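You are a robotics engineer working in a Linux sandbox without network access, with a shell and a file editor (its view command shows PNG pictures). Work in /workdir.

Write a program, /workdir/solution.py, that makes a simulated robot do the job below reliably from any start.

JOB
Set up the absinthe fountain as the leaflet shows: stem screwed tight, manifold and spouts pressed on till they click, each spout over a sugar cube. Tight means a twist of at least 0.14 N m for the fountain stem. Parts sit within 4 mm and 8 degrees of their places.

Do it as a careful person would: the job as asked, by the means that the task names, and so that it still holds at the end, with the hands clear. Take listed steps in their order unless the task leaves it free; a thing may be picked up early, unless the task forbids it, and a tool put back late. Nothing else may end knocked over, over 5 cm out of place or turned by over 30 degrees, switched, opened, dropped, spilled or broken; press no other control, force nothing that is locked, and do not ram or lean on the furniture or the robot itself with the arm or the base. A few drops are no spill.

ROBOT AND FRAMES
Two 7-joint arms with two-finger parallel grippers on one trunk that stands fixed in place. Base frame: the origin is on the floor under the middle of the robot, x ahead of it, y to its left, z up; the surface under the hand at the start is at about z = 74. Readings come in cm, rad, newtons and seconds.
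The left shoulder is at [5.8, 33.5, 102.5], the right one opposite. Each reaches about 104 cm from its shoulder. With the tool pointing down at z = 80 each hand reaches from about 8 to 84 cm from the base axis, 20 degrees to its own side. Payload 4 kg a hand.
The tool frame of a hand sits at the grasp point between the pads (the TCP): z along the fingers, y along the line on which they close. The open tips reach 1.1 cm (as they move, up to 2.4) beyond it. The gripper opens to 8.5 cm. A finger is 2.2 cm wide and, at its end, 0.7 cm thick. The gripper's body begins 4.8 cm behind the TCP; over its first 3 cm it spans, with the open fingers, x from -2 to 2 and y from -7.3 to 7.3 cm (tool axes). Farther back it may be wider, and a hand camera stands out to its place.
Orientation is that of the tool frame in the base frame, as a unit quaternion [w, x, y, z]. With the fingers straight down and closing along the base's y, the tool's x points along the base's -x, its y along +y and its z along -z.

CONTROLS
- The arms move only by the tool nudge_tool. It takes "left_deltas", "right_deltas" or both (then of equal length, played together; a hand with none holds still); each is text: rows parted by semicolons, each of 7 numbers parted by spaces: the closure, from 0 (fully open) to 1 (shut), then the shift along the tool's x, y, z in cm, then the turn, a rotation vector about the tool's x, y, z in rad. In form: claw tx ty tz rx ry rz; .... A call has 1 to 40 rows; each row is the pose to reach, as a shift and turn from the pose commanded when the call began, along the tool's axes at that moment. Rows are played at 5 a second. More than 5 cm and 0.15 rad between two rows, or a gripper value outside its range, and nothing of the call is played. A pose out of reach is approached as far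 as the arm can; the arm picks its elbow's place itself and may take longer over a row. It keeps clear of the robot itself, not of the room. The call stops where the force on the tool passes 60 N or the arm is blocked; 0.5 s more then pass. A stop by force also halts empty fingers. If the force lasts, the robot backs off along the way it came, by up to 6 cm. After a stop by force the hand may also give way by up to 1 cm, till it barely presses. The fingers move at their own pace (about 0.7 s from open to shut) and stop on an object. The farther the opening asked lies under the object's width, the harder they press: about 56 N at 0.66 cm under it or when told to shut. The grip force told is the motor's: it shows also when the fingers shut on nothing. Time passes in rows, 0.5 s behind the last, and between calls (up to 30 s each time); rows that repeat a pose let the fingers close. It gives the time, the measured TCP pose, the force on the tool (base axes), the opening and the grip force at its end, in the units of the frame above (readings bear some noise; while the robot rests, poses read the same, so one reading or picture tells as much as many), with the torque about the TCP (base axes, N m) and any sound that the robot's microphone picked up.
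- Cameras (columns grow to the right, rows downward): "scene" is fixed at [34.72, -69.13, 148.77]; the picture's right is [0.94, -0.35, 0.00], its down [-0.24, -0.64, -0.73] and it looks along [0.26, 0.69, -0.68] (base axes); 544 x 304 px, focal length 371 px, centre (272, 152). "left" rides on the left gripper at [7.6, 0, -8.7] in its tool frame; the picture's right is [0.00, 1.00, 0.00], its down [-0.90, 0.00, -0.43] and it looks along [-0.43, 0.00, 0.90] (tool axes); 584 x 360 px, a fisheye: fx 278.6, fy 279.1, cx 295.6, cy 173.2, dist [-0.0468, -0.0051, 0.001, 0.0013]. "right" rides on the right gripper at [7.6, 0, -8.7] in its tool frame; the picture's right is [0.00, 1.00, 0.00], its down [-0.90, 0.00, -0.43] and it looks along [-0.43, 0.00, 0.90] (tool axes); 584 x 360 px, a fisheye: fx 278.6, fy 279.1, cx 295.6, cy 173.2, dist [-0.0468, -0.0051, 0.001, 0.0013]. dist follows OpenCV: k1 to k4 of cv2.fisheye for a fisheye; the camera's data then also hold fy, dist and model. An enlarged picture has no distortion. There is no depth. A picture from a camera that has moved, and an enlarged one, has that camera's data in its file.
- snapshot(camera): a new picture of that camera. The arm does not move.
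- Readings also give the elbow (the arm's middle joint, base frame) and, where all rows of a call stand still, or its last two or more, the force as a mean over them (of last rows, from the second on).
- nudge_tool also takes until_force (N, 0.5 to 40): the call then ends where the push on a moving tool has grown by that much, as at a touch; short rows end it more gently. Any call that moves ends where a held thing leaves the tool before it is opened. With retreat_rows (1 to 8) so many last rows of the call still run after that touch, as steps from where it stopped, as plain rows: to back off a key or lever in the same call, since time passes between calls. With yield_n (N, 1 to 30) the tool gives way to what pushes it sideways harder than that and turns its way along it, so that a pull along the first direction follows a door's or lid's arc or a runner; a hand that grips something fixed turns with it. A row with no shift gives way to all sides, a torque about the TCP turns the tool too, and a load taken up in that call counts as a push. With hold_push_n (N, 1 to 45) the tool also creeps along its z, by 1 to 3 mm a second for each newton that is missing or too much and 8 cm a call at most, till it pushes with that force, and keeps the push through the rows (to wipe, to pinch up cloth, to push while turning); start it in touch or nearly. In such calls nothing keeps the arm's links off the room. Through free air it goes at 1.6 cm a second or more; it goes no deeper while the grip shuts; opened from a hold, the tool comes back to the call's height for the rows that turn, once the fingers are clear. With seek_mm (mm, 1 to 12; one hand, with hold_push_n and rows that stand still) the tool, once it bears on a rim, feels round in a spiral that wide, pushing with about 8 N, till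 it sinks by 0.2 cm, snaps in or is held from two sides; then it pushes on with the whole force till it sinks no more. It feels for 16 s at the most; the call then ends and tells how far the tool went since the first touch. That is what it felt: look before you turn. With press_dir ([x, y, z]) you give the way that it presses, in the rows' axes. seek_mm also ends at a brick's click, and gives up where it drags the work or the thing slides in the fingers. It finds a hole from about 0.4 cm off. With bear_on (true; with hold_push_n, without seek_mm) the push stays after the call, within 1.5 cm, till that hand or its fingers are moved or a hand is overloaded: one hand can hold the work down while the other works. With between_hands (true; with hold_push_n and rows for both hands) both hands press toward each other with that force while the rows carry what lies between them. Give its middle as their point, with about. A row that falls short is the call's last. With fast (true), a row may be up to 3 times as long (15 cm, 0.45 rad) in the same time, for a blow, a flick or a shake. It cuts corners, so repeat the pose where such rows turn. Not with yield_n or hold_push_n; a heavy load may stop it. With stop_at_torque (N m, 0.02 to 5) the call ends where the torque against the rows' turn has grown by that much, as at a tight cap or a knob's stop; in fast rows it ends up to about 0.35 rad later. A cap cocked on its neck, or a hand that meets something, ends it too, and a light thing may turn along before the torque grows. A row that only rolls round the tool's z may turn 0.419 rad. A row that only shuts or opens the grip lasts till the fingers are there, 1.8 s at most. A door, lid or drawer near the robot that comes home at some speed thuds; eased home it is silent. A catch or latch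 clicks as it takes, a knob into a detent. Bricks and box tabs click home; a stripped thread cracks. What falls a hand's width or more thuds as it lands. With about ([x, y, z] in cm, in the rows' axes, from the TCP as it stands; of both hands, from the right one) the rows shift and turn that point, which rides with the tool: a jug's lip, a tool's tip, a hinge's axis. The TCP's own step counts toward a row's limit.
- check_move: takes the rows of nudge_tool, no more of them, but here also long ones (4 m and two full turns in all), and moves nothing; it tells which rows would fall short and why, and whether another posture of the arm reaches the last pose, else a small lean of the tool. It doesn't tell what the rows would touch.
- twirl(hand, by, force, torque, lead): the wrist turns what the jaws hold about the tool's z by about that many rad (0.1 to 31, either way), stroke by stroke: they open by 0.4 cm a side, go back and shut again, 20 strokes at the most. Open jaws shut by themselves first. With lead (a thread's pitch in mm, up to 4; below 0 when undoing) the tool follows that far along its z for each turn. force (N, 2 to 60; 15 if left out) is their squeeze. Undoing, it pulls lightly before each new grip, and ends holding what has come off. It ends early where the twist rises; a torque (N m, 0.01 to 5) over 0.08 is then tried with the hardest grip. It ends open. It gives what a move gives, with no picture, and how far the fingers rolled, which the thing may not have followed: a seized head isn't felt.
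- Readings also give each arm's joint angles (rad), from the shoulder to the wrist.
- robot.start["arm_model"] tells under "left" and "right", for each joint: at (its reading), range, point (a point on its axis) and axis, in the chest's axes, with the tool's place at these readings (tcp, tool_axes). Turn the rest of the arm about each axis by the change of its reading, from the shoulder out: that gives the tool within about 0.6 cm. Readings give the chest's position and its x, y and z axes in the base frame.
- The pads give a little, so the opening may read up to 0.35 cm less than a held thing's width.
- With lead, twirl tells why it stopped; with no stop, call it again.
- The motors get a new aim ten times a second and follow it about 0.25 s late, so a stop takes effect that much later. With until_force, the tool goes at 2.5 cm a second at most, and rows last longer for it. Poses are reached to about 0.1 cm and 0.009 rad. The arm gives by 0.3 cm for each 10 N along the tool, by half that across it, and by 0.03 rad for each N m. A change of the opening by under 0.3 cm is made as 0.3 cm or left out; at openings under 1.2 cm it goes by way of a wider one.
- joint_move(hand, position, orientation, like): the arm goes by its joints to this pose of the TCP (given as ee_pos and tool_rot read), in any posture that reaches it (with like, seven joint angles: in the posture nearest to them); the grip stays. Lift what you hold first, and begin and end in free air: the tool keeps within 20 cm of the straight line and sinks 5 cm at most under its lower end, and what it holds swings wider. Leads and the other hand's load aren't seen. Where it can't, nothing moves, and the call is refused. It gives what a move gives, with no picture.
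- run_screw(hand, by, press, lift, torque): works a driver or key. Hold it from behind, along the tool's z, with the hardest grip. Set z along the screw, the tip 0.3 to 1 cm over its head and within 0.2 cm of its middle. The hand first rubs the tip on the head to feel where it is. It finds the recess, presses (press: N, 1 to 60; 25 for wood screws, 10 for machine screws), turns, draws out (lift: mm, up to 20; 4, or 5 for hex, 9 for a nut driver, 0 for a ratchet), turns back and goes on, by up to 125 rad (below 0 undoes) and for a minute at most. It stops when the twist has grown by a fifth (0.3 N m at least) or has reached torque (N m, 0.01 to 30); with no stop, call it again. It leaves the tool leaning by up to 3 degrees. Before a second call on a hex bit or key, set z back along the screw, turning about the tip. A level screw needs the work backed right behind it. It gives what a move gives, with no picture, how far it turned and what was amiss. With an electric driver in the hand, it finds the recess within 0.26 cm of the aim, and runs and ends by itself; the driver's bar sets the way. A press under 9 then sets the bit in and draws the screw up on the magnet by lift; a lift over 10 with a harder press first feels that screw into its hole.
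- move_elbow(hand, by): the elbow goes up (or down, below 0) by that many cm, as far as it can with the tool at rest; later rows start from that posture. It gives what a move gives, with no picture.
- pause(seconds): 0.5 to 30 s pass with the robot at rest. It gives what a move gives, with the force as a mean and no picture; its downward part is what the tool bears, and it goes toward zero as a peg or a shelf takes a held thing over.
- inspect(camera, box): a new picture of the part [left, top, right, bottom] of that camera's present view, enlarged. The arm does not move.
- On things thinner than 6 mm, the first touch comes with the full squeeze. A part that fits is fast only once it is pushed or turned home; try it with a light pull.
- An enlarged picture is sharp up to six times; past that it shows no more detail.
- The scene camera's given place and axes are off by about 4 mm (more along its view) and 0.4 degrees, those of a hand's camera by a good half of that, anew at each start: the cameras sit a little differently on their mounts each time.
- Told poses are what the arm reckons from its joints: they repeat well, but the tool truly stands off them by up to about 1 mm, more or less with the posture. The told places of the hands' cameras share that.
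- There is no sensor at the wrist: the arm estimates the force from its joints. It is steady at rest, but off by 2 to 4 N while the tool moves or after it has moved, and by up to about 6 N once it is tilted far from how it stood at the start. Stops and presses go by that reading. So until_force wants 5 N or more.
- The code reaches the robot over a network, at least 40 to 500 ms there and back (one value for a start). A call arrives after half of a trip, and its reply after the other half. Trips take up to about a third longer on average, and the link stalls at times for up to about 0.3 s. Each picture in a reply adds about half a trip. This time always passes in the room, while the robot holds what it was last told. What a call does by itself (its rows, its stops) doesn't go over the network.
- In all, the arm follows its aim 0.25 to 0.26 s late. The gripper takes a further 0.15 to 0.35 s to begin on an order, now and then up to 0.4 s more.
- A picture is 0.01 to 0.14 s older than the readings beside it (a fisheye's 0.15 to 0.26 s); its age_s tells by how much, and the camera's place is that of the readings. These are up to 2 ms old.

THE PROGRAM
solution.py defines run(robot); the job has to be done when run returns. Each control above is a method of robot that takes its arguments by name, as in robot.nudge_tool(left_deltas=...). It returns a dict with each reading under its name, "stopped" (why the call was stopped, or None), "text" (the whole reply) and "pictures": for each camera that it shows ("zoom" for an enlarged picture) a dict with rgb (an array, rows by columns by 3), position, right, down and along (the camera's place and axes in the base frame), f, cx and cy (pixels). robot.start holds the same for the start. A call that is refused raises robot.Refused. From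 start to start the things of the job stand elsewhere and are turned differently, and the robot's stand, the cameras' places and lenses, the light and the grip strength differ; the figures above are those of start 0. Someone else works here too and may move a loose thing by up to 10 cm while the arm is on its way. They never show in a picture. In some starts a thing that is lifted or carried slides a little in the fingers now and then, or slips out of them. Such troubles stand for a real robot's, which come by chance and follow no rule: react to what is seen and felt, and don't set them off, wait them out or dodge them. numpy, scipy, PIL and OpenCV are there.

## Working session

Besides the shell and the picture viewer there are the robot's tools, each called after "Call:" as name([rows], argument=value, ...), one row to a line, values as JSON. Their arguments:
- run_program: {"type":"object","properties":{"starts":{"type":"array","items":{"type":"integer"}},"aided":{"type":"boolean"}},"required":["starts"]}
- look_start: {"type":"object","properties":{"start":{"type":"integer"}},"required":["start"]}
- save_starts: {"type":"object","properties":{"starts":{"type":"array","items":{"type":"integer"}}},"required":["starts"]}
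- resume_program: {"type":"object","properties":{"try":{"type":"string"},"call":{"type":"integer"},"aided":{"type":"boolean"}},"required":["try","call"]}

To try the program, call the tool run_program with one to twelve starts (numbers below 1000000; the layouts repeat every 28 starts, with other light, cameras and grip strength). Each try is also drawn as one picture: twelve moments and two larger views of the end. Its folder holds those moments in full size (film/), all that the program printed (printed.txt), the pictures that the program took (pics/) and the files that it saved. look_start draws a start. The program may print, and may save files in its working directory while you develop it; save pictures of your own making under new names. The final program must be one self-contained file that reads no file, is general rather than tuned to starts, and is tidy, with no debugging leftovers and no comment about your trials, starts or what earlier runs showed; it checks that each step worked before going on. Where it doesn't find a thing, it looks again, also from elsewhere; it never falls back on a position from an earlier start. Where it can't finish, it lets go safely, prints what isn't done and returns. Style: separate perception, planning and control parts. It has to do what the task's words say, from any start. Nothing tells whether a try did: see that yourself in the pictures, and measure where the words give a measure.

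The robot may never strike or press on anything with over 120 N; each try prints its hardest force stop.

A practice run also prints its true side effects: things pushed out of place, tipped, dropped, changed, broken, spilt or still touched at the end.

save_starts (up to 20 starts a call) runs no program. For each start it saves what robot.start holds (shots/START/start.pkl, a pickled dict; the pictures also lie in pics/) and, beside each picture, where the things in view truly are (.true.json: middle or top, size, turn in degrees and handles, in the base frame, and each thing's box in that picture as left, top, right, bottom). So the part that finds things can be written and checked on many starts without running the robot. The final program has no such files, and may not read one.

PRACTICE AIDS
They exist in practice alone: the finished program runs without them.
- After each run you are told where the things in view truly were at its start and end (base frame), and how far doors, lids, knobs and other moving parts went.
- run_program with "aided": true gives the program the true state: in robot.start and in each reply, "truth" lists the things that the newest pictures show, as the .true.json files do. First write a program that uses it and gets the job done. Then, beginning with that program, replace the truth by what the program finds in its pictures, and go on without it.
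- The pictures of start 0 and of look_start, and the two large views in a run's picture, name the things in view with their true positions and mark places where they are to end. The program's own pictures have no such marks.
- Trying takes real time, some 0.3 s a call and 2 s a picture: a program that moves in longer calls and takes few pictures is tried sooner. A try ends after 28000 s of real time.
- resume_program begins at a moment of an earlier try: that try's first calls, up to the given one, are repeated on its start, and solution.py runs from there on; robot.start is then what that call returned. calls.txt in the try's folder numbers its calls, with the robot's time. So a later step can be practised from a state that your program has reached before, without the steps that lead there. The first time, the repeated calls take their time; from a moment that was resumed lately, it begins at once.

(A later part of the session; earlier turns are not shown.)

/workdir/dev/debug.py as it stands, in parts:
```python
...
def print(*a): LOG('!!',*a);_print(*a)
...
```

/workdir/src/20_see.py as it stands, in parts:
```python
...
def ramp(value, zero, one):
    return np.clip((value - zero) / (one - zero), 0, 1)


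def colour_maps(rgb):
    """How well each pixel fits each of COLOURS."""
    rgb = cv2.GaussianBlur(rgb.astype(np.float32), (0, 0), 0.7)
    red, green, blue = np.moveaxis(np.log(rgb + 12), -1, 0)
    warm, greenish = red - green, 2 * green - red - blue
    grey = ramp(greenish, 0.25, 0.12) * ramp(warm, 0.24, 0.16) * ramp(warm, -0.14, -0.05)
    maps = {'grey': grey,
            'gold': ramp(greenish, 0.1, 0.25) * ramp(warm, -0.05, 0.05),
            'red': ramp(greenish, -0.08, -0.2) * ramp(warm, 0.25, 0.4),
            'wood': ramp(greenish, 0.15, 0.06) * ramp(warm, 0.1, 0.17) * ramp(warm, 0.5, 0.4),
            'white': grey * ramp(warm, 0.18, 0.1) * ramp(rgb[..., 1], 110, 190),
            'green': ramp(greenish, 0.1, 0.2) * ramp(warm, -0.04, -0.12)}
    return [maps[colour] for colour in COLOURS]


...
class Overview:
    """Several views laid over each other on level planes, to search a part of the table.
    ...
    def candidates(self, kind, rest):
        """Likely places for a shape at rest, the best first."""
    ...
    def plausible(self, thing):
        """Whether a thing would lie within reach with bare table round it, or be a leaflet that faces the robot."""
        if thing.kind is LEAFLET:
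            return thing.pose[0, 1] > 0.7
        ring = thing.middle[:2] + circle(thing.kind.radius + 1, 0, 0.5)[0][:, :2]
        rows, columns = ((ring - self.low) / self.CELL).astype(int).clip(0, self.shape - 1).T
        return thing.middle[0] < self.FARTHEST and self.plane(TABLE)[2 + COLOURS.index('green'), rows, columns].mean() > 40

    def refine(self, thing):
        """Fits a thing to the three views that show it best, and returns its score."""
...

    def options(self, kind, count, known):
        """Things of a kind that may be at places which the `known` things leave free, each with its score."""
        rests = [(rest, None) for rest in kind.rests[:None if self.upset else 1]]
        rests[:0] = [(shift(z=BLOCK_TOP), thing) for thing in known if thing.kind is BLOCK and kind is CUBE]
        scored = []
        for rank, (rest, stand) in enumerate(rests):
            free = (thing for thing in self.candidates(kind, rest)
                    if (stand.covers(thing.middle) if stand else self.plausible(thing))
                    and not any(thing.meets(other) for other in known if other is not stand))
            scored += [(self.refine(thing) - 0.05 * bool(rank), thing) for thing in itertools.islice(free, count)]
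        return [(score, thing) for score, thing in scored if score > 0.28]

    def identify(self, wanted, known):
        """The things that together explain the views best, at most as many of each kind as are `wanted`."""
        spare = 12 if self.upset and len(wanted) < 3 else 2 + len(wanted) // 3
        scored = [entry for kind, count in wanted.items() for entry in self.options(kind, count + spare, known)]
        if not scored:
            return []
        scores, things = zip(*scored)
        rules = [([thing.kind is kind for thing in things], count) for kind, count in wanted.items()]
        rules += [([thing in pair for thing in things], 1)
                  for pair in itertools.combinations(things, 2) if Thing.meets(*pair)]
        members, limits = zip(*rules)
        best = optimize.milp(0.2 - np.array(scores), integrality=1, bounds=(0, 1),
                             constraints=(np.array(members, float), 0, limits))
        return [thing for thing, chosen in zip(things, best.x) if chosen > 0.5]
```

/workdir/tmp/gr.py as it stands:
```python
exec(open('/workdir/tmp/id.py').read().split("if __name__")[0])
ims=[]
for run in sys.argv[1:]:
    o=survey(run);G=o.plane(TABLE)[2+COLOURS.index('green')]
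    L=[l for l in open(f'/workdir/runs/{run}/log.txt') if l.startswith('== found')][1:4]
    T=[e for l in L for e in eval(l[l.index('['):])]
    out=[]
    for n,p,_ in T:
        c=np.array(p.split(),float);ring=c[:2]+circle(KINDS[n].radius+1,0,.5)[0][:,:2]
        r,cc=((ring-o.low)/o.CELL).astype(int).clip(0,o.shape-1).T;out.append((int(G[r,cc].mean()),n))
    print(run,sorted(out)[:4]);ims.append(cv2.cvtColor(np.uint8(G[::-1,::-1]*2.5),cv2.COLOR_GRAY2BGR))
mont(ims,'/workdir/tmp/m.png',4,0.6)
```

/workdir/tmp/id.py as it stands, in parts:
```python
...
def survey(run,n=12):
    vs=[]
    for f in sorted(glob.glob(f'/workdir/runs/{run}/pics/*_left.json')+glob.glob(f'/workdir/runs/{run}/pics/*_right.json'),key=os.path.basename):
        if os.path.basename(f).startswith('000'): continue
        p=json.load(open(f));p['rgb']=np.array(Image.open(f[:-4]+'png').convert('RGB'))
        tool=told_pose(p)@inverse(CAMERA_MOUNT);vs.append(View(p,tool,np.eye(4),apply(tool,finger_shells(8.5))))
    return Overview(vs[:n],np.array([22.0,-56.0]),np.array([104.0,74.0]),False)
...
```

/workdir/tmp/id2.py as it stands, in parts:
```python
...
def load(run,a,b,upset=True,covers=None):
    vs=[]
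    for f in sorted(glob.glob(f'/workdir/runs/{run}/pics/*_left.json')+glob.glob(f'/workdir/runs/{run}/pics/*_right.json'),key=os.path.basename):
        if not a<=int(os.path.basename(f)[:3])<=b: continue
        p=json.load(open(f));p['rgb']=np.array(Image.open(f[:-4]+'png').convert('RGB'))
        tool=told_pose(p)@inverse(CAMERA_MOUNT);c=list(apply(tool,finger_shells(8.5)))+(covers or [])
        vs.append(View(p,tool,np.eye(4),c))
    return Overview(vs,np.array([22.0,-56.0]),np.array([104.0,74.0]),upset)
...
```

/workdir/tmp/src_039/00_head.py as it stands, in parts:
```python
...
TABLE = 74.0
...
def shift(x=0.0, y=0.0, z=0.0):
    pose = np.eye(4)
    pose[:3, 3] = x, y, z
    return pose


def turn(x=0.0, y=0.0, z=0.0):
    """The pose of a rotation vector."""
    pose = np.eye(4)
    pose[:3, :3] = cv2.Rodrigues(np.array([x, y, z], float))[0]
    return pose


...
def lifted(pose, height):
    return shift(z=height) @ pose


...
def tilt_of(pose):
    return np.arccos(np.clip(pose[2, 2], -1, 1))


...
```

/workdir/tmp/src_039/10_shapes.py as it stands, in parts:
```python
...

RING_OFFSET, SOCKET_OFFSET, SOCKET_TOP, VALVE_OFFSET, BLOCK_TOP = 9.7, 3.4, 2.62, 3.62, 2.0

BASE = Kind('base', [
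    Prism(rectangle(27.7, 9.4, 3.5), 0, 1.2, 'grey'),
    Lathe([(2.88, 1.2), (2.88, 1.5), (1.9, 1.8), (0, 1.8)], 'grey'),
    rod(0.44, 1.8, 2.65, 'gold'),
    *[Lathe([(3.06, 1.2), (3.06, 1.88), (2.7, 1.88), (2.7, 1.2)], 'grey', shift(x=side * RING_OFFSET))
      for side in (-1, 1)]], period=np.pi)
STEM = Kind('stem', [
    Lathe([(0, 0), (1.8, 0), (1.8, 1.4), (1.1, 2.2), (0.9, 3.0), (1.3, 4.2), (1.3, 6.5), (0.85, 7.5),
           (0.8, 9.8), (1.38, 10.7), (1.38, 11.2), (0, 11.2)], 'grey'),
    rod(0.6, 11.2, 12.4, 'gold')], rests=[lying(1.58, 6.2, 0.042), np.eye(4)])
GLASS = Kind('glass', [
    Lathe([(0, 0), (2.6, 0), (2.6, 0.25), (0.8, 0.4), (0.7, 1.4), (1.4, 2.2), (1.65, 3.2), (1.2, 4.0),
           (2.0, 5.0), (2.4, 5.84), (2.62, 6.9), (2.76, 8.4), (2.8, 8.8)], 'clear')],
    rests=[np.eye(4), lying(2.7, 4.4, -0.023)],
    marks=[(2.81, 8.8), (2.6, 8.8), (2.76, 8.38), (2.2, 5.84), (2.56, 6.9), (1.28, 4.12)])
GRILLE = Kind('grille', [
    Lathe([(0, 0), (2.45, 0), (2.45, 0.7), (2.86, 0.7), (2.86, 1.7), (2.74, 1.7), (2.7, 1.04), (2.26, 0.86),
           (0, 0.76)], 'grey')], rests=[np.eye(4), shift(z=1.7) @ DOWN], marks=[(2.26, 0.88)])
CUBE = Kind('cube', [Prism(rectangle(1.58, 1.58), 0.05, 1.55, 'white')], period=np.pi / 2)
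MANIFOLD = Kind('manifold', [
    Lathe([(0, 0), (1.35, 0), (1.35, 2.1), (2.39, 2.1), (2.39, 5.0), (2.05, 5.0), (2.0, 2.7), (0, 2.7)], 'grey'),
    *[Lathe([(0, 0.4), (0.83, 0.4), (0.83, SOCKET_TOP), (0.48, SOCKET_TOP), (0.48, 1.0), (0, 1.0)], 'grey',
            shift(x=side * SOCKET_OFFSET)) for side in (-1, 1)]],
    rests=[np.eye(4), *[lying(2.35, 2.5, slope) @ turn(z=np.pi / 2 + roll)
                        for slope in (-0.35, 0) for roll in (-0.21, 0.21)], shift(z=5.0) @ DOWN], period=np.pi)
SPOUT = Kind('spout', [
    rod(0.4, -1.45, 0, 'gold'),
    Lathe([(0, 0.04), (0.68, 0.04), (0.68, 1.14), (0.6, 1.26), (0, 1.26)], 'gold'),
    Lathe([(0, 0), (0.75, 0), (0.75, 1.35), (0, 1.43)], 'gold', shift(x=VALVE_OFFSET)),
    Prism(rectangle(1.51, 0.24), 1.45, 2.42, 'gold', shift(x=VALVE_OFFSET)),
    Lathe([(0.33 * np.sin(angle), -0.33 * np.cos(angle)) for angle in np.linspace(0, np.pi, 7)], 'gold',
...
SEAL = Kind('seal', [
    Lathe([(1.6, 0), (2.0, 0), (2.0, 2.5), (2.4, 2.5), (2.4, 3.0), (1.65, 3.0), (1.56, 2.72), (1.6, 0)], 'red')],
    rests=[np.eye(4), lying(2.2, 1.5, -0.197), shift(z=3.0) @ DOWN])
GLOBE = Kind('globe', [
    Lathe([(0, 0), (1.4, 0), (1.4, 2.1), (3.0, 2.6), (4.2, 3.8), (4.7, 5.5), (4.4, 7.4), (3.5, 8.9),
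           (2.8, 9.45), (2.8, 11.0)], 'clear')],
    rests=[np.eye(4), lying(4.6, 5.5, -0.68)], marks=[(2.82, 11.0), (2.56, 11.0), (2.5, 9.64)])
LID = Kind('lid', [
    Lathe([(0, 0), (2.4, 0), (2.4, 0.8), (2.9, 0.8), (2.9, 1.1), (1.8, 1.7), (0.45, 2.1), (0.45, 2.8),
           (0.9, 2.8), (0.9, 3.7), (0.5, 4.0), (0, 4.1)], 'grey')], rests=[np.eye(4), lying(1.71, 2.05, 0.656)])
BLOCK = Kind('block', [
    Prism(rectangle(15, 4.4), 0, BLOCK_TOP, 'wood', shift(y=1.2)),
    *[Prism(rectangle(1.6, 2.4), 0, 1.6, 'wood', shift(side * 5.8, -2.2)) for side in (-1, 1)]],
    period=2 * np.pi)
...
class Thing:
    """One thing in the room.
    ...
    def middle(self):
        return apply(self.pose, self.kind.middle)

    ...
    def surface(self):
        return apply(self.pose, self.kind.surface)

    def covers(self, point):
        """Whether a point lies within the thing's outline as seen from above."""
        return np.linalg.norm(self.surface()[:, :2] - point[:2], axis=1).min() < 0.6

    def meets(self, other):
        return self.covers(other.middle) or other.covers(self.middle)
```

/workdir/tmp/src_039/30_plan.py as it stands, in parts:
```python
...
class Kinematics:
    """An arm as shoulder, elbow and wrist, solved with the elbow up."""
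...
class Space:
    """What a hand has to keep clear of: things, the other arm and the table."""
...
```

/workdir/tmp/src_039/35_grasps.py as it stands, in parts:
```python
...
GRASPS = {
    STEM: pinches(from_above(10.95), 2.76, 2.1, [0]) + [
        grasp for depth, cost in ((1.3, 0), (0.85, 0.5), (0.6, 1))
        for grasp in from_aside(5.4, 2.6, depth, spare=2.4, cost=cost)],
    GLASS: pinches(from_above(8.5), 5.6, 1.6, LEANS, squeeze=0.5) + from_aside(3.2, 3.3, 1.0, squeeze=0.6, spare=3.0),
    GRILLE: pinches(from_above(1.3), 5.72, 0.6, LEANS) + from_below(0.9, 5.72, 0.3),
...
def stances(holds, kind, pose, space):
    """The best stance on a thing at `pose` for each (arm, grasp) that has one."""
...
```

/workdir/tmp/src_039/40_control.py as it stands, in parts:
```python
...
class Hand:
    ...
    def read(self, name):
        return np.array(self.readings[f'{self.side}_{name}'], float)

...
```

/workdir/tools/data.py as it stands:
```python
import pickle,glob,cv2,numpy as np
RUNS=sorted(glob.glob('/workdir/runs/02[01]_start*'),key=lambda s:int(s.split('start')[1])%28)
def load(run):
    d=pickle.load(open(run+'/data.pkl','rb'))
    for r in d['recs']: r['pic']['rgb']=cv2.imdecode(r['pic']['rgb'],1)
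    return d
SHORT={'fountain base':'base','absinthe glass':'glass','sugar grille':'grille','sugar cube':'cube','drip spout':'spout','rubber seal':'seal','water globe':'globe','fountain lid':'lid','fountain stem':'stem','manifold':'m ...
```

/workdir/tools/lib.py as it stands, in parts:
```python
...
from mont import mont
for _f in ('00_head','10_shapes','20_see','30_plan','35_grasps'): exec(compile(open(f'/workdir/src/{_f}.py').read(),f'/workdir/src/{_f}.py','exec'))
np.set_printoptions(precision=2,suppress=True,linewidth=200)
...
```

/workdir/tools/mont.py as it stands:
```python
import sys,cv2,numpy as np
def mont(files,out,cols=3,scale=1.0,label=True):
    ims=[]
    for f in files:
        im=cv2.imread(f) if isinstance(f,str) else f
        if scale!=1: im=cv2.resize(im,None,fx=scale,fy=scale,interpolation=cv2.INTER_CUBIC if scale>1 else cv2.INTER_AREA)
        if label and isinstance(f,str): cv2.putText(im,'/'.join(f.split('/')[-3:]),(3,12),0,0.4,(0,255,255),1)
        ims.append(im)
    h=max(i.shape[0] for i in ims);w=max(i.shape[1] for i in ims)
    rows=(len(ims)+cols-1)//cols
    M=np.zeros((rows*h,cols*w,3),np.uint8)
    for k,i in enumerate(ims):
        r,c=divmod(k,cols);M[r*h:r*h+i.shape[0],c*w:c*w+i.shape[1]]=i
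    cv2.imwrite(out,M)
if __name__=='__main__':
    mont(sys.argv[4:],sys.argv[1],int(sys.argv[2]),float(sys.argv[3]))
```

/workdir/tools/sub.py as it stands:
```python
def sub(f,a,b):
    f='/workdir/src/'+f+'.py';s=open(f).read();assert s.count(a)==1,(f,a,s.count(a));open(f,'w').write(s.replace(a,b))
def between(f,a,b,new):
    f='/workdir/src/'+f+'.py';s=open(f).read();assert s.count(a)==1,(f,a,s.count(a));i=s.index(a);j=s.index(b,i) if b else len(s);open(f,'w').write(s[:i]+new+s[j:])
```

View /workdir/tmp/m.png

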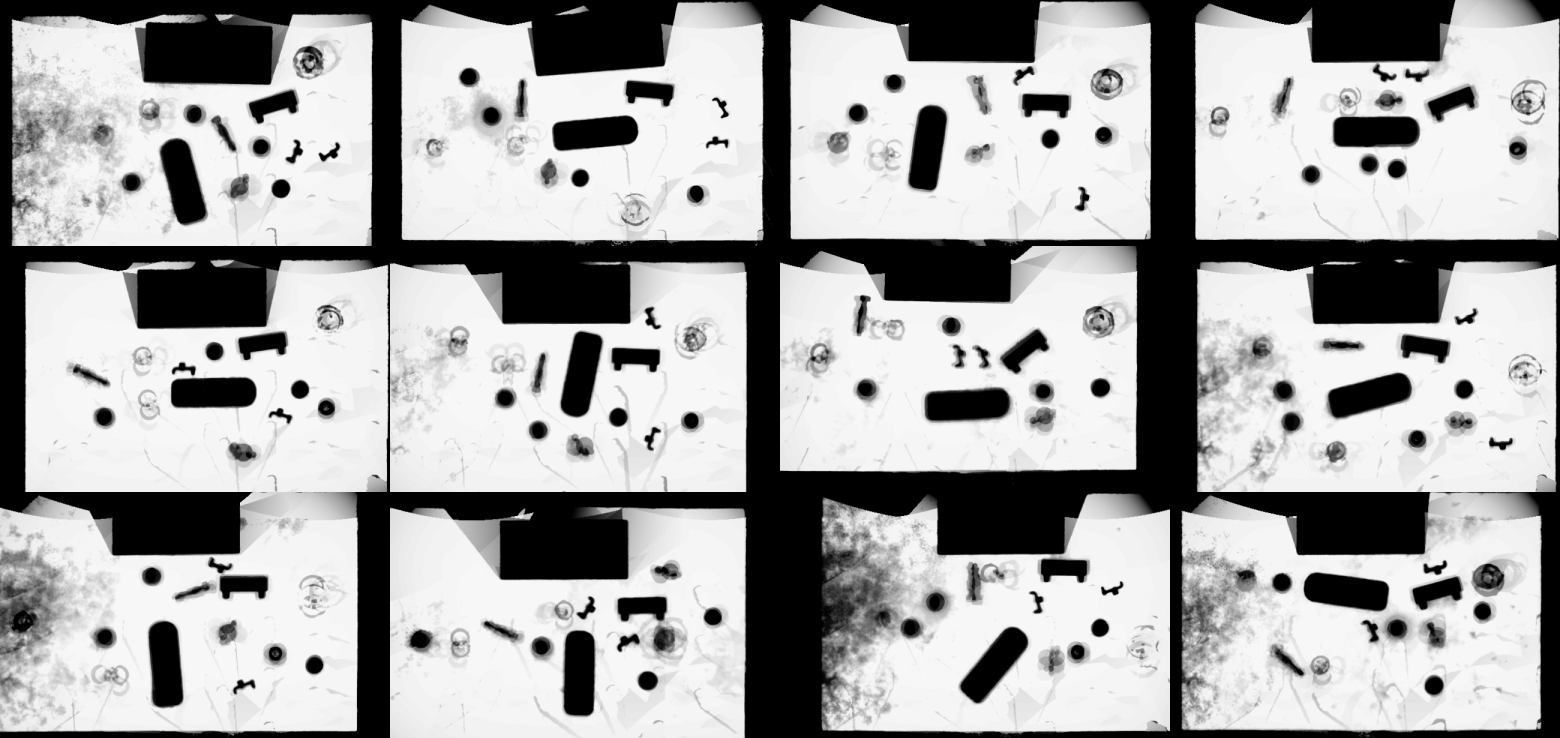

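```bash
cd /workdir; cat > tmp/e1.py <<'EOF'
exec(open('/workdir/tools/sub.py').read())
f='20_see'
sub(f,"ramp(greenish, 0.1, 0.2) * ramp(warm, -0.04, -0.12)","ramp(greenish, 0.12, 0.22) * ramp(warm, 0.14, 0.06)")
between(f,'    def options(self, kind, count, known):','    def identify(self','''    def options(self, kind, count, known):
        """Things of a kind that may be at places which the `known` things leave free, each with its score."""
        stands = [(thing, BLOCK_TOP) for thing in known if thing.kind is BLOCK and kind is CUBE] + [(None, 0)]
        stands += [(thing, BASE_TOP) for thing in known if thing.kind is BASE and self.upset and kind.radius < 8]
        scored = []
        for rank, ((stand, height), rest) in enumerate(itertools.product(stands, kind.rests[:None if self.upset else 1])):
            free = (thing for thing in self.candidates(kind, lifted(rest, height))
                    if (stand.covers(thing.middle) if stand else self.plausible(thing))
                    and not any(thing.meets(other) for other in known if other is not stand))
            scored += [(self.refine(thing) - 0.05 * bool(rank), thing) for thing in itertools.islice(free, count)]
        return [(score, thing) for score, thing in scored if score > 0.28]

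''')
sub('10_shapes',"RING_OFFSET, SOCKET_OFFSET, SOCKET_TOP, VALVE_OFFSET, BLOCK_TOP = 9.7, 3.4, 2.62, 3.62, 2.0","BASE_TOP, RING_OFFSET, SOCKET_OFFSET, SOCKET_TOP, VALVE_OFFSET, BLOCK_TOP = 1.2, 9.7, 3.4, 2.62, 3.62, 2.0")
EOF
python3 tmp/e1.py; python3 tmp/gr.py 037_start36 039_start{58,59,60,61} ; cat > tmp/ob.py <<'EOF'
exec(open('/workdir/tmp/id2.py').read().split("if __name__=='__main__':\n    o=survey('036")[0])
B=shift(46.7,2.0,74)@turn(z=np.radians(-40))
known=[Thing(BASE,B),Thing(STEM,B@shift(z=1.8)),Thing(GLASS,B@shift(9.7,0,1.2)),Thing(GLASS,B@shift(-9.7,0,1.2)),Thing(GRILLE,shift(67,22.1,74))]
for a,b in((210,217),(219,225)):
    o=load('039_start60',a,b)
    o2=Overview(o.views,np.array([22,-15.]),np.array([74,37.]),True)
    for k in(GRILLE,CUBE,SPOUT,SEAL,LID,MANIFOLD,GLASS,GLOBE):
        t0=time.time();r=o2.options(k,13,known)
        print(a,k.name,f'{time.time()-t0:.0f}s',[(round(float(s),2),t.middle.round(1).tolist(),round(np.degrees(tilt_of(t.pose)))) for s,t in sorted(r,key=lambda e:-e[0])[:4]])
EOF
python3 tmp/ob.py
```

```text
037_start36 [(0, 'cube'), (0, 'cube'), (87, 'seal'), (90, 'block')]
039_start58 [(2, 'cube'), (2, 'cube'), (66, 'spout'), (79, 'seal')]
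039_start59 [(0, 'cube'), (0, 'cube'), (87, 'grille'), (88, 'seal')]
039_start60 [(0, 'cube'), (0, 'cube'), (82, 'block'), (82, 'seal')]
039_start61 [(0, 'cube'), (0, 'cube'), (76, 'base'), (81, 'spout')]
210 grille 8s [(0.71, [45.4, 7.6, 76.1], 180), (0.67, [45.3, 7.8, 76.0], 0), (0.49, [50.2, 2.5, 76.1], 180), (0.48, [51.6, 1.6, 76.1], 180)]
210 cube 4s [(0.46, [57.0, -2.1, 76.0], 0), (0.44, [44.0, 6.5, 76.0], 0), (0.43, [44.0, 9.3, 76.0], 0), (0.37, [36.3, 10.2, 76.0], 0)]
210 spout 35s []
210 seal 11s []
210 lid 10s [(0.66, [45.2, 7.7, 77.2], 0), (0.59, [45.9, 7.3, 76.9], 128), (0.55, [44.4, 8.7, 76.9], 128), (0.53, [44.3, 6.7, 76.9], 128)]
210 manifold 49s [(0.53, [44.8, 8.3, 77.7], 0), (0.48, [51.5, -0.4, 77.6], 90), (0.48, [51.2, -0.9, 77.5], 90), (0.48, [50.9, 0.9, 77.6], 70)]
210 glass 15s [(0.32, [48.5, -14.2, 78.3], 0)]
210 globe 8s [(0.31, [48.2, -12.3, 79.4], 0), (0.31, [51.7, -15.0, 78.5], 51), (0.29, [44.8, -14.4, 78.5], 51)]
219 grille 9s [(0.65, [45.2, 7.6, 76.1], 180), (0.62, [45.2, 7.9, 76.0], 0), (0.49, [51.1, -0.9, 76.1], 180), (0.49, [48.9, -3.2, 76.0], 0)]
219 cube 4s [(0.51, [49.0, 1.7, 76.0], 0), (0.44, [44.4, 2.8, 76.0], 0), (0.41, [46.3, 5.8, 76.0], 0), (0.4, [52.5, -7.8, 76.0], 0)]
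219 spout 33s [(0.32, [67.0, -12.3, 74.8], 90)]
219 seal 12s []
219 lid 12s [(0.62, [45.1, 7.6, 77.2], 0), (0.53, [48.5, -1.5, 76.9], 128), (0.53, [45.9, 6.9, 76.9], 128), (0.52, [50.1, -2.0, 77.2], 0)]
219 manifold 51s [(0.48, [41.2, 4.2, 77.7], 180), (0.47, [45.2, 8.2, 77.7], 180), (0.45, [52.2, 0.4, 77.7], 180), (0.45, [23.3, 17.1, 76.5], 0)]
219 glass 14s [(0.31, [48.7, -13.7, 78.3], 0)]
219 globe 6s [(0.35, [49.9, -11.9, 79.4], 0), (0.33, [45.0, -14.9, 78.5], 51), (0.28, [48.4, -9.5, 78.5], 51)]
```

```bash
cd /workdir; grep -h "Setback" runs/03[2379]_*/log.txt | sed 's/!! Setback: //; s/left/X/; s/right/X/' | sort | uniq -c | sort -rn; for d in runs/03[2379]_*; do n=$(grep -c "TROUBLE.*slipped" $d/log.txt); [ $n -gt 0 ] && echo $d $(grep -A1 "TROUBLE.*slipped" $d/log.txt | grep -v '^--' | awk '/TROUBLE/{printf "%s ", $6} !/TROUBLE/{for(i=1;i<=NF;i++) if($i ~ /^p=/) printf "%s,%s,%s; ", $i,$(i+1),$(i+2)}'); done
```

```text
     12 the glass is not where it was.
      7 the cube has turned between the fingers.
      7 a grille had to be looked for again.
      6 the X hand did not get where it should.
      5 the spout slipped out of the X hand.
      4 the seal is not where it was.
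      4 the manifold slipped out of the X hand.
      4 the grille slipped out of the X hand.
      3 the seal does not go into its place.
      2 the grille is not where it was.
      1 the spout has turned between the fingers.
      1 the lid slipped out of the X hand.
      1 the grille lies otherwise than it seemed.
      1 the globe does not go into its place.
      1 the X hand met something on its way to the spout.
      1 the X fingers did not close on the spout.
      1 the X fingers did not close on the seal.
      1 the X fingers did not close on the manifold.
      1 the X fingers did not close on the glass.
runs/032_start0 manifold p=46.88,-13.59,85.06; manifold p=46.84,-13.67,85.32; manifold p=46.94,-13.67,84.45;
runs/037_start38 spout p=78.57,-5.51,82.77; spout p=76.67,-5.34,82.77; spout p=49.07,-6.35,95.42;
runs/039_start57 grille p=55.68,35.75,81.87; spout p=37.60,-37.35,82.57; lid p=57.70,-15.37,95.53;
runs/039_start58 grille p=75.93,23.10,82.80; spout p=51.57,-4.23,82.53;
runs/039_start60 grille p=46.26,16.49,88.95; grille p=67.02,22.09,82.70;
runs/039_start63 manifold p=66.62,8.79,85.23;
```

```bash
cd /workdir; cat tmp/pt.py | head -50
```

```text
exec(open('tools/lib.py').read())
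st=pickle.load(open('shots/1/start.pkl','rb'))
arms=[Kinematics(st['arm_model'][s],st['chest position']) for s in('left','right')];nm={arms[0]:'L',arms[1]:'R'}
for idx in map(int,sys.argv[1].split(',')):
    d=load(RUNS[idx]);things=[Thing(*true_pose(t)) for t in d['things'] if t['name'] in SHORT];rng=np.random.default_rng(idx)
    B=[t for t in things if t.kind is BASE][0].pose
    H=turn(z=np.pi)
    for k,g in((STEM,shift(z=1.8)),(GLASS,shift(9.7,0,1.2)),(GLASS,shift(-9.7,0,1.2)),(GRILLE,shift(9.7,0,9.3)),(GRILLE,shift(-9.7,0,9.3)),(MANIFOLD,shift(z=12.85)),(SEAL,shift(z=15.4)),(GLOBE,shift(z=16.65)),(LID,shift(z=26.85))):
        th=[t for t in things if t.kind is k and not t.fitted][0];xy=th.pose[:2,3].copy()
        for i,rest in list(enumerate(k.rests))[1:]:
            if k is not SEAL: continue
            t0=time.time();o='';th.pose=shift(*xy,TABLE)@turn(z=rng.uniform(0,6.3))@rest
            try:
                for _ in range(3):
                    T=plan_transfer(arms,th,B@g,Space([t for t in things if t is not th]),Counter());th.pose=T.place.pose
                    o+=f'{nm[T.pick.arm]}{T.pick.cost:.0f}@{180-np.degrees(tilt_of(T.pick.tool)):.0f}'+(f'x{T.meeting[1].cost:.0f}' if T.meeting else '>')+f'{nm[T.place.arm]}{T.place.cost:.0f} '
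                    if T.final: break
            except Trouble as e: o+='!!!'+str(e)[:22]
            dt=time.time()-t0;print(k.name[:3]+str(i),o+(f'[{dt:.0f}s]' if dt>5 else ''),end='|',flush=True)
        th.pose=B@g;th.fitted=True
    print()
```

```bash
cd /workdir; cat > tmp/pb.py <<'EOF'
exec(open('tools/lib.py').read())
st=pickle.load(open('shots/1/start.pkl','rb'))
arms=[Kinematics(st['arm_model'][s],st['chest position']) for s in('left','right')]
rng=np.random.default_rng(0);H=turn(z=np.pi)
steps=[(STEM,shift(z=1.8)),(GLASS,shift(9.7,0,1.2)),(GLASS,shift(-9.7,0,1.2)),(GRILLE,shift(9.7,0,9.3)),(GRILLE,shift(-9.7,0,9.3)),(CUBE,shift(9.7,0,10.05)),(CUBE,shift(-9.7,0,10.05)),(MANIFOLD,shift(z=12.85)),(SPOUT,shift(3.4,0,15.5)),(SPOUT,H@shift(3.4,0,15.5)),(SEAL,shift(z=15.4)),(GLOBE,shift(z=16.65)),(LID,shift(z=26.85))]
for n in (3,7,8,10,12):
  k=steps[n][0]
  for where in('base','beside'):
    ok=0;N=0;t0=time.time()
    while N<14 and time.time()-t0<40:
        B=shift(rng.uniform(46,66),rng.uniform(-5,12),TABLE)@turn(z=rng.uniform(0,6.3))
        things=[Thing(BASE,B)]+[Thing(a,B@g) for a,g in steps[:n]];sp=Space(things);rest=k.rests[rng.integers(len(k.rests))]
        if where=='base': P=B@shift(rng.uniform(-13,13),rng.uniform(-4.5,4.5),1.2)@turn(z=rng.uniform(0,6.3))@rest
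        else: P=B@shift(rng.uniform(-13,13),rng.uniform(5,10),0)@turn(z=rng.uniform(0,6.3))@rest
        th=Thing(k,P);S=th.surface()
        d=sp.tree.query(S[S[:,2]>P[2,3]*0+(75.55 if where=='base' else 0)])[0].min()
        if d<0.3 or (where=='beside' and d>0.8): continue
        N+=1;ok+=bool(stances(itertools.product(arms,GRASPS[k]),k,P,sp))
    print(k.name,where,ok,'/',N,flush=True)
EOF
timeout 560 python3 tmp/pb.py
```

```text
grille base 14 / 14
grille beside 14 / 14
manifold base 6 / 14
manifold beside 12 / 14
spout base 1 / 14
spout beside 12 / 14
seal base 6 / 14
seal beside 13 / 14
lid base 4 / 14
lid beside 11 / 14
```

```bash
cd /workdir; grep -h "sight_held cube" runs/039_*/log.txt | sed 's/.*cube s=/s=/; s/c=.*| TRUE/|/; s/tilt.*//' | sort | head -30; grep -n "TROUBLE\|!!" runs/039_start61/log.txt | head
```

```text
s=0.17 (was 0.01 0.17/0.18) moved 0.22 -0.00 0.06 0.0deg | d=0.02 0.01 -0.01 
s=0.18 (was 0.00 0.15/0.18) moved -0.01 0.21 0.16 0.2deg | d=-0.04 0.04 0.16 
s=0.18 (was 0.02 0.18/0.19) moved -0.00 0.09 0.02 0.0deg | d=-0.04 0.08 0.01 
s=0.18 (was 0.08 0.18/0.19) moved -0.04 0.01 -0.02 0.0deg | d=0.03 -0.07 -0.12 
s=0.19 (was 0.05 0.19/0.20) moved 0.00 -0.15 -0.04 0.0deg | d=0.07 -0.15 -0.01 
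s=0.22 (was 0.03 0.16/0.22) moved 0.02 -0.00 0.11 0.3deg | d=0.00 -0.13 0.02 
s=0.22 (was 0.17 0.19/0.22) moved -0.08 -0.00 -0.17 2.6deg | d=-0.06 0.01 -0.13 
s=0.26 (was 0.11 0.19/0.26) moved -0.10 -0.00 -0.17 3.0deg | d=-0.14 -0.05 -0.19 
s=0.28 (was 0.14 0.25/0.28) moved -0.11 0.02 -0.14 3.0deg | d=-0.28 -0.05 -0.03 
s=0.29 (was 0.11 0.17/0.29) moved 0.14 0.00 0.14 2.2deg | d=0.09 -0.07 0.16 
s=0.33 (was 0.10 0.20/0.33) moved 0.02 0.00 0.09 2.0deg | d=-0.08 -0.08 0.06 
s=0.34 (was 0.11 0.34/0.35) moved -0.00 0.26 0.07 0.0deg | d=-0.02 0.11 0.03 
s=0.34 (was 0.12 0.23/0.34) moved 0.08 0.02 -0.02 3.2deg | d=0.25 0.05 0.09 
s=0.34 (was 0.26 0.27/0.34) moved -0.11 -0.01 -0.33 3.4deg | d=-0.26 -0.02 -0.23 
s=0.35 (was 0.09 0.27/0.35) moved 0.00 0.04 0.25 2.0deg | d=-0.07 0.07 0.17 
s=0.45 (was 0.21 0.34/0.45) moved -0.23 -0.00 -0.28 3.5deg | d=-0.16 -0.01 -0.28 
s=0.46 (was 0.25 0.46/0.49) moved 0.00 0.14 -0.00 0.0deg | d=-0.02 0.08 -0.07 
s=0.47 (was 0.13 0.27/0.47) moved -0.07 -0.00 0.04 3.0deg | d=0.01 -0.01 -0.00 
s=0.47 (was 0.36 0.43/0.47) moved 0.00 0.06 0.06 3.1deg | d=0.03 0.10 0.05 
s=0.48 (was 0.18 0.26/0.48) moved 0.08 0.02 0.13 3.4deg | d=0.25 0.06 0.11 
s=0.57 (was 0.31 0.52/0.57) moved -0.23 0.00 -0.25 0.8deg | d=-0.22 -0.04 -0.01 
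s=0.58 (was 0.43 0.46/0.58) moved -0.01 -0.00 -0.01 3.1deg | d=0.12 -0.02 0.06 
184:!! Setback: the cube has turned between the fingers.
442:!! Setback: the seal is not where it was.
483:!! Setback: the seal is not where it was.
```

```bash
cd /workdir; ls runs/039_start61 | grep -v '^v0' | head -20; grep -h "sightings cube" runs/039_*/log.txt | sed 's/.*cube s=/s=/' | cut -c1-200 | tail -12; sed -n 425,484p runs/039_start61/log.txt | cut -c1-190
```

```text
calls.txt
film
film.png
log.txt
pics
printed.txt
rec.pkl
solution.py
s=0.32 (was 0.05 0.32) moved -0.04 0.14 0.00 2.0deg c=68.78 25.04 84.85 tilt=0.0 yaw=92.4 | TRUE d=-0.02 -0.06 0.05 tilt=0 yaw=-178.0 z=[84.0, 85.6]
s=0.33 (was 0.07 0.33) moved -0.06 0.13 0.00 1.5deg c=68.82 25.05 84.85 tilt=0.0 yaw=91.9 | TRUE d=0.02 -0.05 0.05 tilt=0 yaw=-178.0 z=[84.0, 85.6]
s=0.57 (was 0.11 0.57) moved -0.05 0.13 0.00 1.0deg c=68.45 25.00 84.85 tilt=0.0 yaw=91.4 | TRUE d=-0.35 -0.10 0.05 tilt=0 yaw=-178.0 z=[84.0, 85.6]
s=0.67 (was 0.35 0.67) moved 0.15 0.03 0.00 0.6deg c=69.30 5.38 84.85 tilt=0.0 yaw=89.8 | TRUE d=0.00 -0.02 0.05 tilt=0 yaw=-90.0 z=[84.0, 85.6]
s=0.72 (was 0.39 0.72) moved 0.09 -0.09 0.00 0.5deg c=58.77 14.48 84.85 tilt=0.0 yaw=1.5 | TRUE d=-0.03 -0.12 0.05 tilt=0 yaw=-88.0 z=[84.0, 85.6]
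s=0.79 (was 0.74 0.79) moved -0.01 -0.00 0.00 0.1deg c=39.12 13.96 84.85 tilt=0.0 yaw=2.1 | TRUE d=0.02 -0.04 0.05 tilt=0 yaw=-89.0 z=[84.0, 85.6]
s=0.77 (was 0.50 0.77) moved 0.11 -0.01 0.00 2.8deg c=58.78 14.37 84.85 tilt=0.0 yaw=4.7 | TRUE d=-0.02 -0.13 0.05 tilt=0 yaw=-85.0 z=[84.0, 85.6]
s=0.55 (was 0.51 0.55) moved 0.01 -0.01 0.00 1.4deg c=39.25 13.96 84.85 tilt=0.0 yaw=0.4 | TRUE d=-0.05 -0.04 0.05 tilt=0 yaw=-89.0 z=[84.0, 85.6]
s=0.72 (was 0.40 0.72) moved 0.06 -0.05 0.00 1.0deg c=67.50 20.94 84.85 tilt=0.0 yaw=-0.2 | TRUE d=-0.00 -0.06 0.05 tilt=0 yaw=-90.0 z=[84.0, 85.6]
s=0.66 (was 0.39 0.66) moved -0.22 0.02 0.00 0.0deg c=47.50 20.87 84.85 tilt=0.0 yaw=0.8 | TRUE d=-0.10 0.07 0.05 tilt=0 yaw=1.0 z=[84.0, 85.6]
s=0.71 (was 0.44 0.71) moved 0.07 -0.06 0.00 1.1deg c=67.52 20.93 84.85 tilt=0.0 yaw=-0.1 | TRUE d=0.02 -0.07 0.05 tilt=0 yaw=-90.0 z=[84.0, 85.6]
s=0.48 (was 0.37 0.48) moved -0.21 0.01 0.00 0.2deg c=47.63 20.73 84.85 tilt=0.0 yaw=0.8 | TRUE d=0.03 -0.07 0.05 tilt=0 yaw=1.0 z=[84.0, 85.6]
#433 935.9 r nudge  p=71.25 13.31 94.61 F=-0.2 -2.1 12.4 g=1.26/28.1 
#434 937.1 r nudge  p=71.26 13.29 94.36 F=-0.7 -2.8 13.1 g=1.26/27.9 
#435 938.3 r nudge  p=71.26 13.31 93.96 F=0.9 -2.4 13.3 g=1.26/28.2 
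#436 939.6 r nudge  p=71.25 13.27 93.90 F=-0.7 -3.4 15.3 g=1.26/27.9 
#437 940.8 r nudge  p=71.24 13.26 93.89 F=-0.7 -2.9 17.3 g=1.26/28.6 
#438 942.0 r nudge  p=71.24 13.26 93.89 F=-1.2 -2.9 19.0 g=1.26/28.5 
#439 943.2 r nudge  p=71.23 13.25 93.89 F=0.2 -2.6 20.7 g=1.26/28.2 
#440 944.5 r nudge  p=71.23 13.25 93.88 F=0.1 -2.8 21.5 g=1.26/28.4 
#441 945.3 r nudge  p=71.22 13.25 93.88 F=0.4 -2.3 20.7 g=1.26/28.8 
#442    push_in/sight_held seal s=0.89 (was 0.71 0.85/0.89) moved -0.02 0.04 -0.09 0.7deg c=70.66 15.08 91.06 tilt=2.0 yaw=-142.6 | TRUE d=-0.14 -0.02 0.06 tilt=1 yaw=-113.0 z=[89.4, 92.6]
#443 949.0 r nudge  p=71.18 13.43 92.60 F=4.6 3.3 12.1 g=2.37/0.7 
#444 950.6 r nudge  p=68.04 11.60 98.59 F=0.9 -0.7 0.8 g=2.37/0.1 
#445 951.5 l nudge  p=33.03 45.99 106.02 F=0.3 -3.6 -2.6 g=2.81/0.1 
#446 956.2 r joint  p=61.13 -28.70 109.60 F=0.8 0.2 1.2 g=2.37/0.1 
#447 960.9 r joint  p=32.99 -46.05 106.01 F=1.5 1.1 -0.7 g=2.37/0.1 
#448 969.1 l joint  p=71.02 14.84 101.24 F=2.0 -1.9 -1.7 g=2.81/0.1 
#449    press_home/sight seal s=0.29 (was 0.19) moved -0.52 0.07 -0.02 0.0deg c=70.08 15.09 91.11 tilt=0.0 yaw=82.1 | TRUE d=1.08 -0.01 0.11 tilt=3 yaw=-105.0 z=[89.4, 92.7]
!! Setback: the seal is not where it was.
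#450 971.0 l nudge  p=71.01 14.84 101.25 F=1.9 -1.9 -1.7 g=8.51/0.0 
#451 972.7 r nudge  p=33.01 -46.04 106.01 F=0.4 0.7 0.0 g=8.47/0.1 
#452 974.8 l joint  p=74.88 16.31 103.49 F=0.0 -1.2 -1.0 g=8.51/0.1 
#454 981.5 l joint  p=64.76 25.65 103.54 F=-0.6 -1.7 0.0 g=8.51/0.1 
#456 989.5 l joint  p=55.02 16.80 103.51 F=1.0 -3.4 -1.6 g=8.51/0.0 
#458 992.0 l joint  p=65.22 7.24 103.48 F=1.4 -2.3 -2.3 g=8.51/0.1 
== found 1 of 1 [('base', '69.4 15.3 75.3', 0)]
#460 1001.8 l joint  p=67.49 15.77 100.87 F=1.0 -0.5 -1.4 g=8.51/0.1 
#461    find_fountain/sightings seal s=0.88 (was 0.30 0.78/0.88/0.88) moved -0.23 -0.34 -0.21 1.9deg c=69.01 15.02 90.93 tilt=1.9 yaw=90.7 | TRUE d=0.01 -0.08 -0.07 tilt=3 yaw=-105.0 z=[89.4
#462 1004.0 l nudge  p=67.49 15.78 100.84 F=1.0 -0.5 -1.4 g=2.89/0.1 
#463 1006.4 l joint  p=69.20 15.28 101.07 F=1.2 -1.5 -2.6 g=2.89/0.1 
#464    press_home/sight seal s=0.73 (was 0.33) moved -0.21 -0.37 -0.15 0.0deg c=69.04 14.99 90.99 tilt=0.0 yaw=90.7 | TRUE d=0.04 -0.11 -0.01 tilt=3 yaw=-105.0 z=[89.4, 92.7]
#465 1008.0 l nudge  p=69.03 14.95 96.00 F=0.5 -1.7 -2.4 g=2.89/0.0 
#466 1011.0 l nudge until_force=6 p=69.04 14.90 94.87 F=0.4 -1.6 -0.8 g=2.89/0.3 stopped in row 12 (left hand): UNTIL
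#467 1012.2 l nudge  p=69.05 14.91 94.84 F=-0.2 -1.6 3.8 g=2.89/0.5 
#468 1013.4 l nudge  p=69.06 14.95 94.72 F=-1.5 -0.3 6.7 g=2.89/1.0 
#469 1014.6 l nudge  p=69.05 14.96 94.72 F=-1.9 -0.9 11.2 g=2.89/0.4 
#470 1015.9 l nudge  p=69.06 14.95 94.71 F=-2.7 -0.6 15.9 g=2.89/0.9 
#471 1017.1 l nudge  p=69.04 14.96 94.71 F=-2.2 -1.2 19.6 g=2.92/1.8 
#472 1018.3 l nudge  p=69.04 14.95 94.70 F=-2.9 -1.0 24.5 g=2.92/2.6 
#473 1019.5 l nudge  p=69.03 14.95 94.70 F=-2.1 -0.6 28.9 g=2.96/3.3 
#474 1020.8 l nudge  p=69.02 14.94 94.70 F=-2.6 -0.5 31.4 g=2.96/4.5 
#475 1022.0 l nudge  p=69.03 14.94 94.70 F=-2.9 -0.4 32.7 g=2.96/4.1 
#476 1023.0 l nudge  p=69.04 14.94 94.70 F=-2.5 -0.7 25.5 g=2.92/2.9 
#477 1024.3 l nudge  p=68.86 14.97 98.46 F=0.7 -2.0 -1.4 g=2.89/0.0 
#478    look_over/sightings seal s=0.78 (was 0.36 0.71/0.78/0.78) moved -0.34 -0.22 -0.11 0.5deg c=69.02 15.04 90.79 tilt=0.5 yaw=90.7 | TRUE d=0.02 -0.06 -0.11 tilt=0 yaw=-105.0 z=[89.4, 92
== plan globe 75.1 -32.1 79.4 R1.6 w5.64 tilt 30 > R2.3 w5.64 tilt 30 final 69.4 15.3 90.6
#479 1026.1 r nudge  p=33.02 -46.03 106.02 F=1.9 0.3 0.3 g=7.7/0.0 
#480 1034.8 l joint  p=32.97 45.94 106.01 F=1.3 -2.1 -2.4 g=2.89/0.1 
#481 1043.4 r joint  p=70.51 -32.19 92.44 F=-0.6 -1.2 1.8 g=7.7/0.1 
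#482    sight_loose/sight globe s=0.68 (was 0.34) moved -0.49 -0.15 0.00 0.0deg c=74.61 -32.29 79.50 tilt=0.0 yaw=180.0 | TRUE d=-0.19 0.01 0.00 tilt=0 yaw=-19.0 z=[74.0, 85.0]
#483 1044.9 r nudge  p=71.56 -32.28 89.69 F=1.0 -0.7 1.4 g=7.7/0.1 
#484 1047.5 r nudge until_force=9 p=73.94 -32.26 85.47 F=0.2 -0.5 3.6 g=7.7/0.1 
#485    pick/sight_between_fingers globe s=0.79 (was 0.74) moved -0.02 0.01 0.00 0.0deg c=74.59 -32.27 79.50 tilt=0.0 yaw=180.0 | TRUE d=-0.21 0.03 0.00 tilt=0 yaw=-19.0 z=[74.0, 85.0]
#486 1049.5 r nudge  p=73.91 -32.31 85.52 F=0.1 -0.6 3.3 g=5.59/24.7 
#487    pick/sight_between_fingers globe s=0.77 (was 0.70) moved 0.02 -0.03 0.00 0.0deg c=74.61 -32.30 79.50 tilt=0.0 yaw=180.0 | TRUE d=-0.19 -0.00 0.00 tilt=0 yaw=-19.0 z=[74.0, 85.0]
#488 1051.2 r nudge  p=73.98 -32.32 91.50 F=-0.3 -1.2 -0.5 g=5.59/24.8 
#489 1053.5 r joint  p=73.66 -9.26 103.46 F=0.3 -1.5 -0.3 g=5.59/25.6 
#490 1055.3 r joint  p=63.60 11.94 108.13 F=2.9 -1.5 -0.5 g=5.59/25.3 
#491    sight_support/sight seal s=0.00 (was 0.03) moved -0.26 -0.18 0.00 0.0deg c=69.09 15.09 90.90 tilt=0.0 yaw=90.7 | TRUE d=0.09 -0.01 -0.00 tilt=0 yaw=-105.0 z=[89.4, 92.4]
!! Setback: the seal is not where it was.
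#492 1057.4 l nudge  p=32.98 45.95 106.01 F=-0.2 -1.9 -4.2 g=8.51/0.0 
```

```bash
cd /workdir; sed -n 420,425p runs/039_start61/log.txt | cut -c1-170; grep -E '^ *4(2[89]|3[0-9]|4[0-4])\b' runs/039_start61/calls.txt | cut -c1-200; head -3 runs/039_start61/calls.txt | cut -c1-300
```

```text
#428 929.8 r nudge  p=71.29 13.33 95.81 F=1.7 -2.2 4.8 g=1.26/28.1 
#429 931.0 r nudge  p=71.30 13.33 95.64 F=1.2 -2.3 6.9 g=1.26/28.3 
#430 932.2 r nudge  p=71.29 13.32 95.56 F=-0.3 -2.3 9.9 g=1.26/28.4 
#431 933.4 r nudge  p=71.27 13.32 95.43 F=-1.2 -3.0 12.2 g=1.26/28.2 
#432 934.7 r nudge  p=71.26 13.31 94.90 F=-0.4 -1.5 11.5 g=1.26/28.6 
#433 935.9 r nudge  p=71.25 13.31 94.61 F=-0.2 -2.1 12.4 g=1.26/28.1 
428 929.8 s nudge_tool
429 931.0 s nudge_tool
430 932.2 s nudge_tool
431 933.4 s nudge_tool
432 934.7 s nudge_tool
433 935.9 s nudge_tool
434 937.1 s nudge_tool
435 938.3 s nudge_tool
436 939.6 s nudge_tool
437 940.8 s nudge_tool
438 942.0 s nudge_tool
439 943.2 s nudge_tool
440 944.5 s nudge_tool
441 945.3 s nudge_tool
442 945.4 s inspect
443 949.0 s nudge_tool
444 950.6 s nudge_tool
1 1.3 s nudge_tool
2 2.1 s nudge_tool
3 5.9 s joint_move
```

```bash
cd /workdir; for r in 039_start61 039_start56; do n=$(grep -n "press_home/sight manifold" runs/$r/log.txt | head -1 | cut -d: -f1); sed -n "$((n+1)),$((n+20))p" runs/$r/log.txt | cut -c1-110; done
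```

```text
#286 650.7 l nudge  p=71.23 15.00 95.31 F=1.5 -3.0 0.6 g=3.81/0.1 
#287 654.1 l nudge until_force=6 p=71.26 15.00 94.37 F=1.4 -3.7 -0.9 g=3.81/0.5 stopped in row 14 (left hand):
#288 655.3 l nudge  p=71.28 14.99 94.36 F=1.7 -3.1 4.4 g=3.81/0.5 
#289 656.6 l nudge  p=71.29 14.98 94.34 F=0.5 -1.4 8.8 g=3.81/0.9 
#290 657.8 l nudge  p=71.29 15.00 94.33 F=-0.5 -2.4 13.2 g=3.85/1.9 
#291 659.0 l nudge  p=71.29 14.98 94.30 F=-1.8 -1.9 17.6 g=3.85/3.0 
#292 660.8 l nudge  p=71.30 15.01 94.19 F=-1.7 -2.5 21.1 g=3.55/5.3 heard: snap
#293 662.4 l nudge  p=71.26 15.01 94.28 F=0.5 -2.6 1.2 g=3.48/0.4 
#294 663.4 l nudge  p=71.29 15.04 97.26 F=2.2 -2.8 -1.7 g=3.77/0.1 stopped in row 3 (left hand): the held thin
#295 664.4 l nudge  p=71.28 15.07 100.19 F=1.8 -3.1 -2.0 g=3.77/0.0 
#296    look_over/sightings manifold s=0.69 (was 0.64 0.69/0.72/0.72) moved 0.03 -0.00 0.00 1.0deg c=70.83 15.
== plan spout 57.7 6.5 74.8 R0.4 w2.53 tilt 0 meet L3.4 w1.4 tilt 0 final 71.3 18.4 89.5
#297 666.6 r nudge  p=33.01 -46.01 105.98 F=0.7 0.2 0.1 g=4.51/0.0 
#298 675.7 l joint  p=33.06 46.01 106.05 F=0.4 -3.5 -1.8 g=3.77/0.1 
#299 679.4 r joint  p=58.50 6.16 84.57 F=0.7 0.5 0.6 g=4.51/0.1 
#300    sight_loose/sight spout s=0.63 (was 0.37) moved 0.05 -0.19 0.00 1.6deg c=57.81 6.37 74.75 tilt=90.0 ya
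#301 680.9 r nudge  p=58.55 5.98 81.36 F=1.6 1.3 1.0 g=4.51/0.2 
#302 683.5 r nudge until_force=9 p=58.55 5.90 76.50 F=1.5 0.2 -0.1 g=4.51/0.0 
#303    pick/sight_between_fingers spout s=0.59 (was 0.44) moved -0.06 0.08 0.00 0.0deg c=57.75 6.44 74.75 til
#304 685.3 r nudge  p=58.55 5.94 76.57 F=1.4 0.3 0.3 g=2.48/42.7 
#278 673.0 r nudge  p=51.36 11.23 95.42 F=-0.3 0.3 -0.5 g=3.76/0.0 
#279 676.2 r nudge until_force=6 p=51.36 11.22 94.24 F=0.6 0.4 1.0 g=3.76/0.0 stopped in row 13 (right hand): 
#280 677.4 r nudge  p=51.36 11.23 94.23 F=0.2 0.0 4.9 g=3.76/0.8 
#281 678.6 r nudge  p=51.36 11.23 94.22 F=-0.7 -1.0 10.0 g=3.8/2.0 
#282 679.8 r nudge  p=51.37 11.24 94.21 F=-2.0 -2.2 15.2 g=3.83/2.7 
#283 681.0 r nudge  p=51.37 11.24 94.20 F=-2.6 -2.3 19.8 g=3.83/3.5 
#284 682.7 r nudge  p=51.38 11.24 94.21 F=-4.5 -4.5 25.3 g=3.7/7.3 
#285 683.9 r nudge  p=51.36 11.23 94.21 F=-3.4 -3.5 29.4 g=3.7/7.0 
#286 685.2 r nudge  p=51.36 11.22 94.20 F=-3.2 -2.9 34.3 g=3.7/7.1 
#287 686.4 r nudge  p=51.36 11.22 94.19 F=-4.3 -4.0 39.3 g=3.73/8.5 
#288 687.6 r nudge  p=51.34 11.19 94.09 F=-4.5 -4.7 40.9 g=3.73/8.4 heard: snap
#289 688.8 r nudge  p=51.33 11.19 94.11 F=-3.3 -3.8 29.5 g=3.7/6.8 
#290 690.1 r nudge  p=51.24 11.08 97.03 F=-0.2 -0.4 -2.2 g=3.89/0.1 stopped in row 4 (right hand): the held th
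#291 691.1 r nudge  p=51.34 11.21 100.04 F=-0.6 0.1 -1.5 g=3.89/0.1 
#292    look_over/sightings manifold s=0.75 (was 0.64 0.70/0.75/0.75) moved -0.10 -0.02 -0.18 1.1deg c=51.26 1
== plan spout 67.2 14.1 74.8 L0.4 w2.53 tilt 0 meet R2.4 w1.4 tilt 10 final 51.3 14.6 89.5
#293 693.3 l nudge  p=33.00 45.95 105.99 F=0.3 0.2 -0.1 g=4.52/0.1 
#294 698.4 r joint  p=53.80 -25.15 110.56 F=0.0 0.2 -1.4 g=3.89/0.1 
#295 703.4 r joint  p=33.00 -45.97 105.99 F=-0.3 -0.6 -0.8 g=3.89/0.0 
#296 713.2 l joint  p=67.83 13.57 84.57 F=0.9 0.9 0.7 g=4.52/0.0 
```

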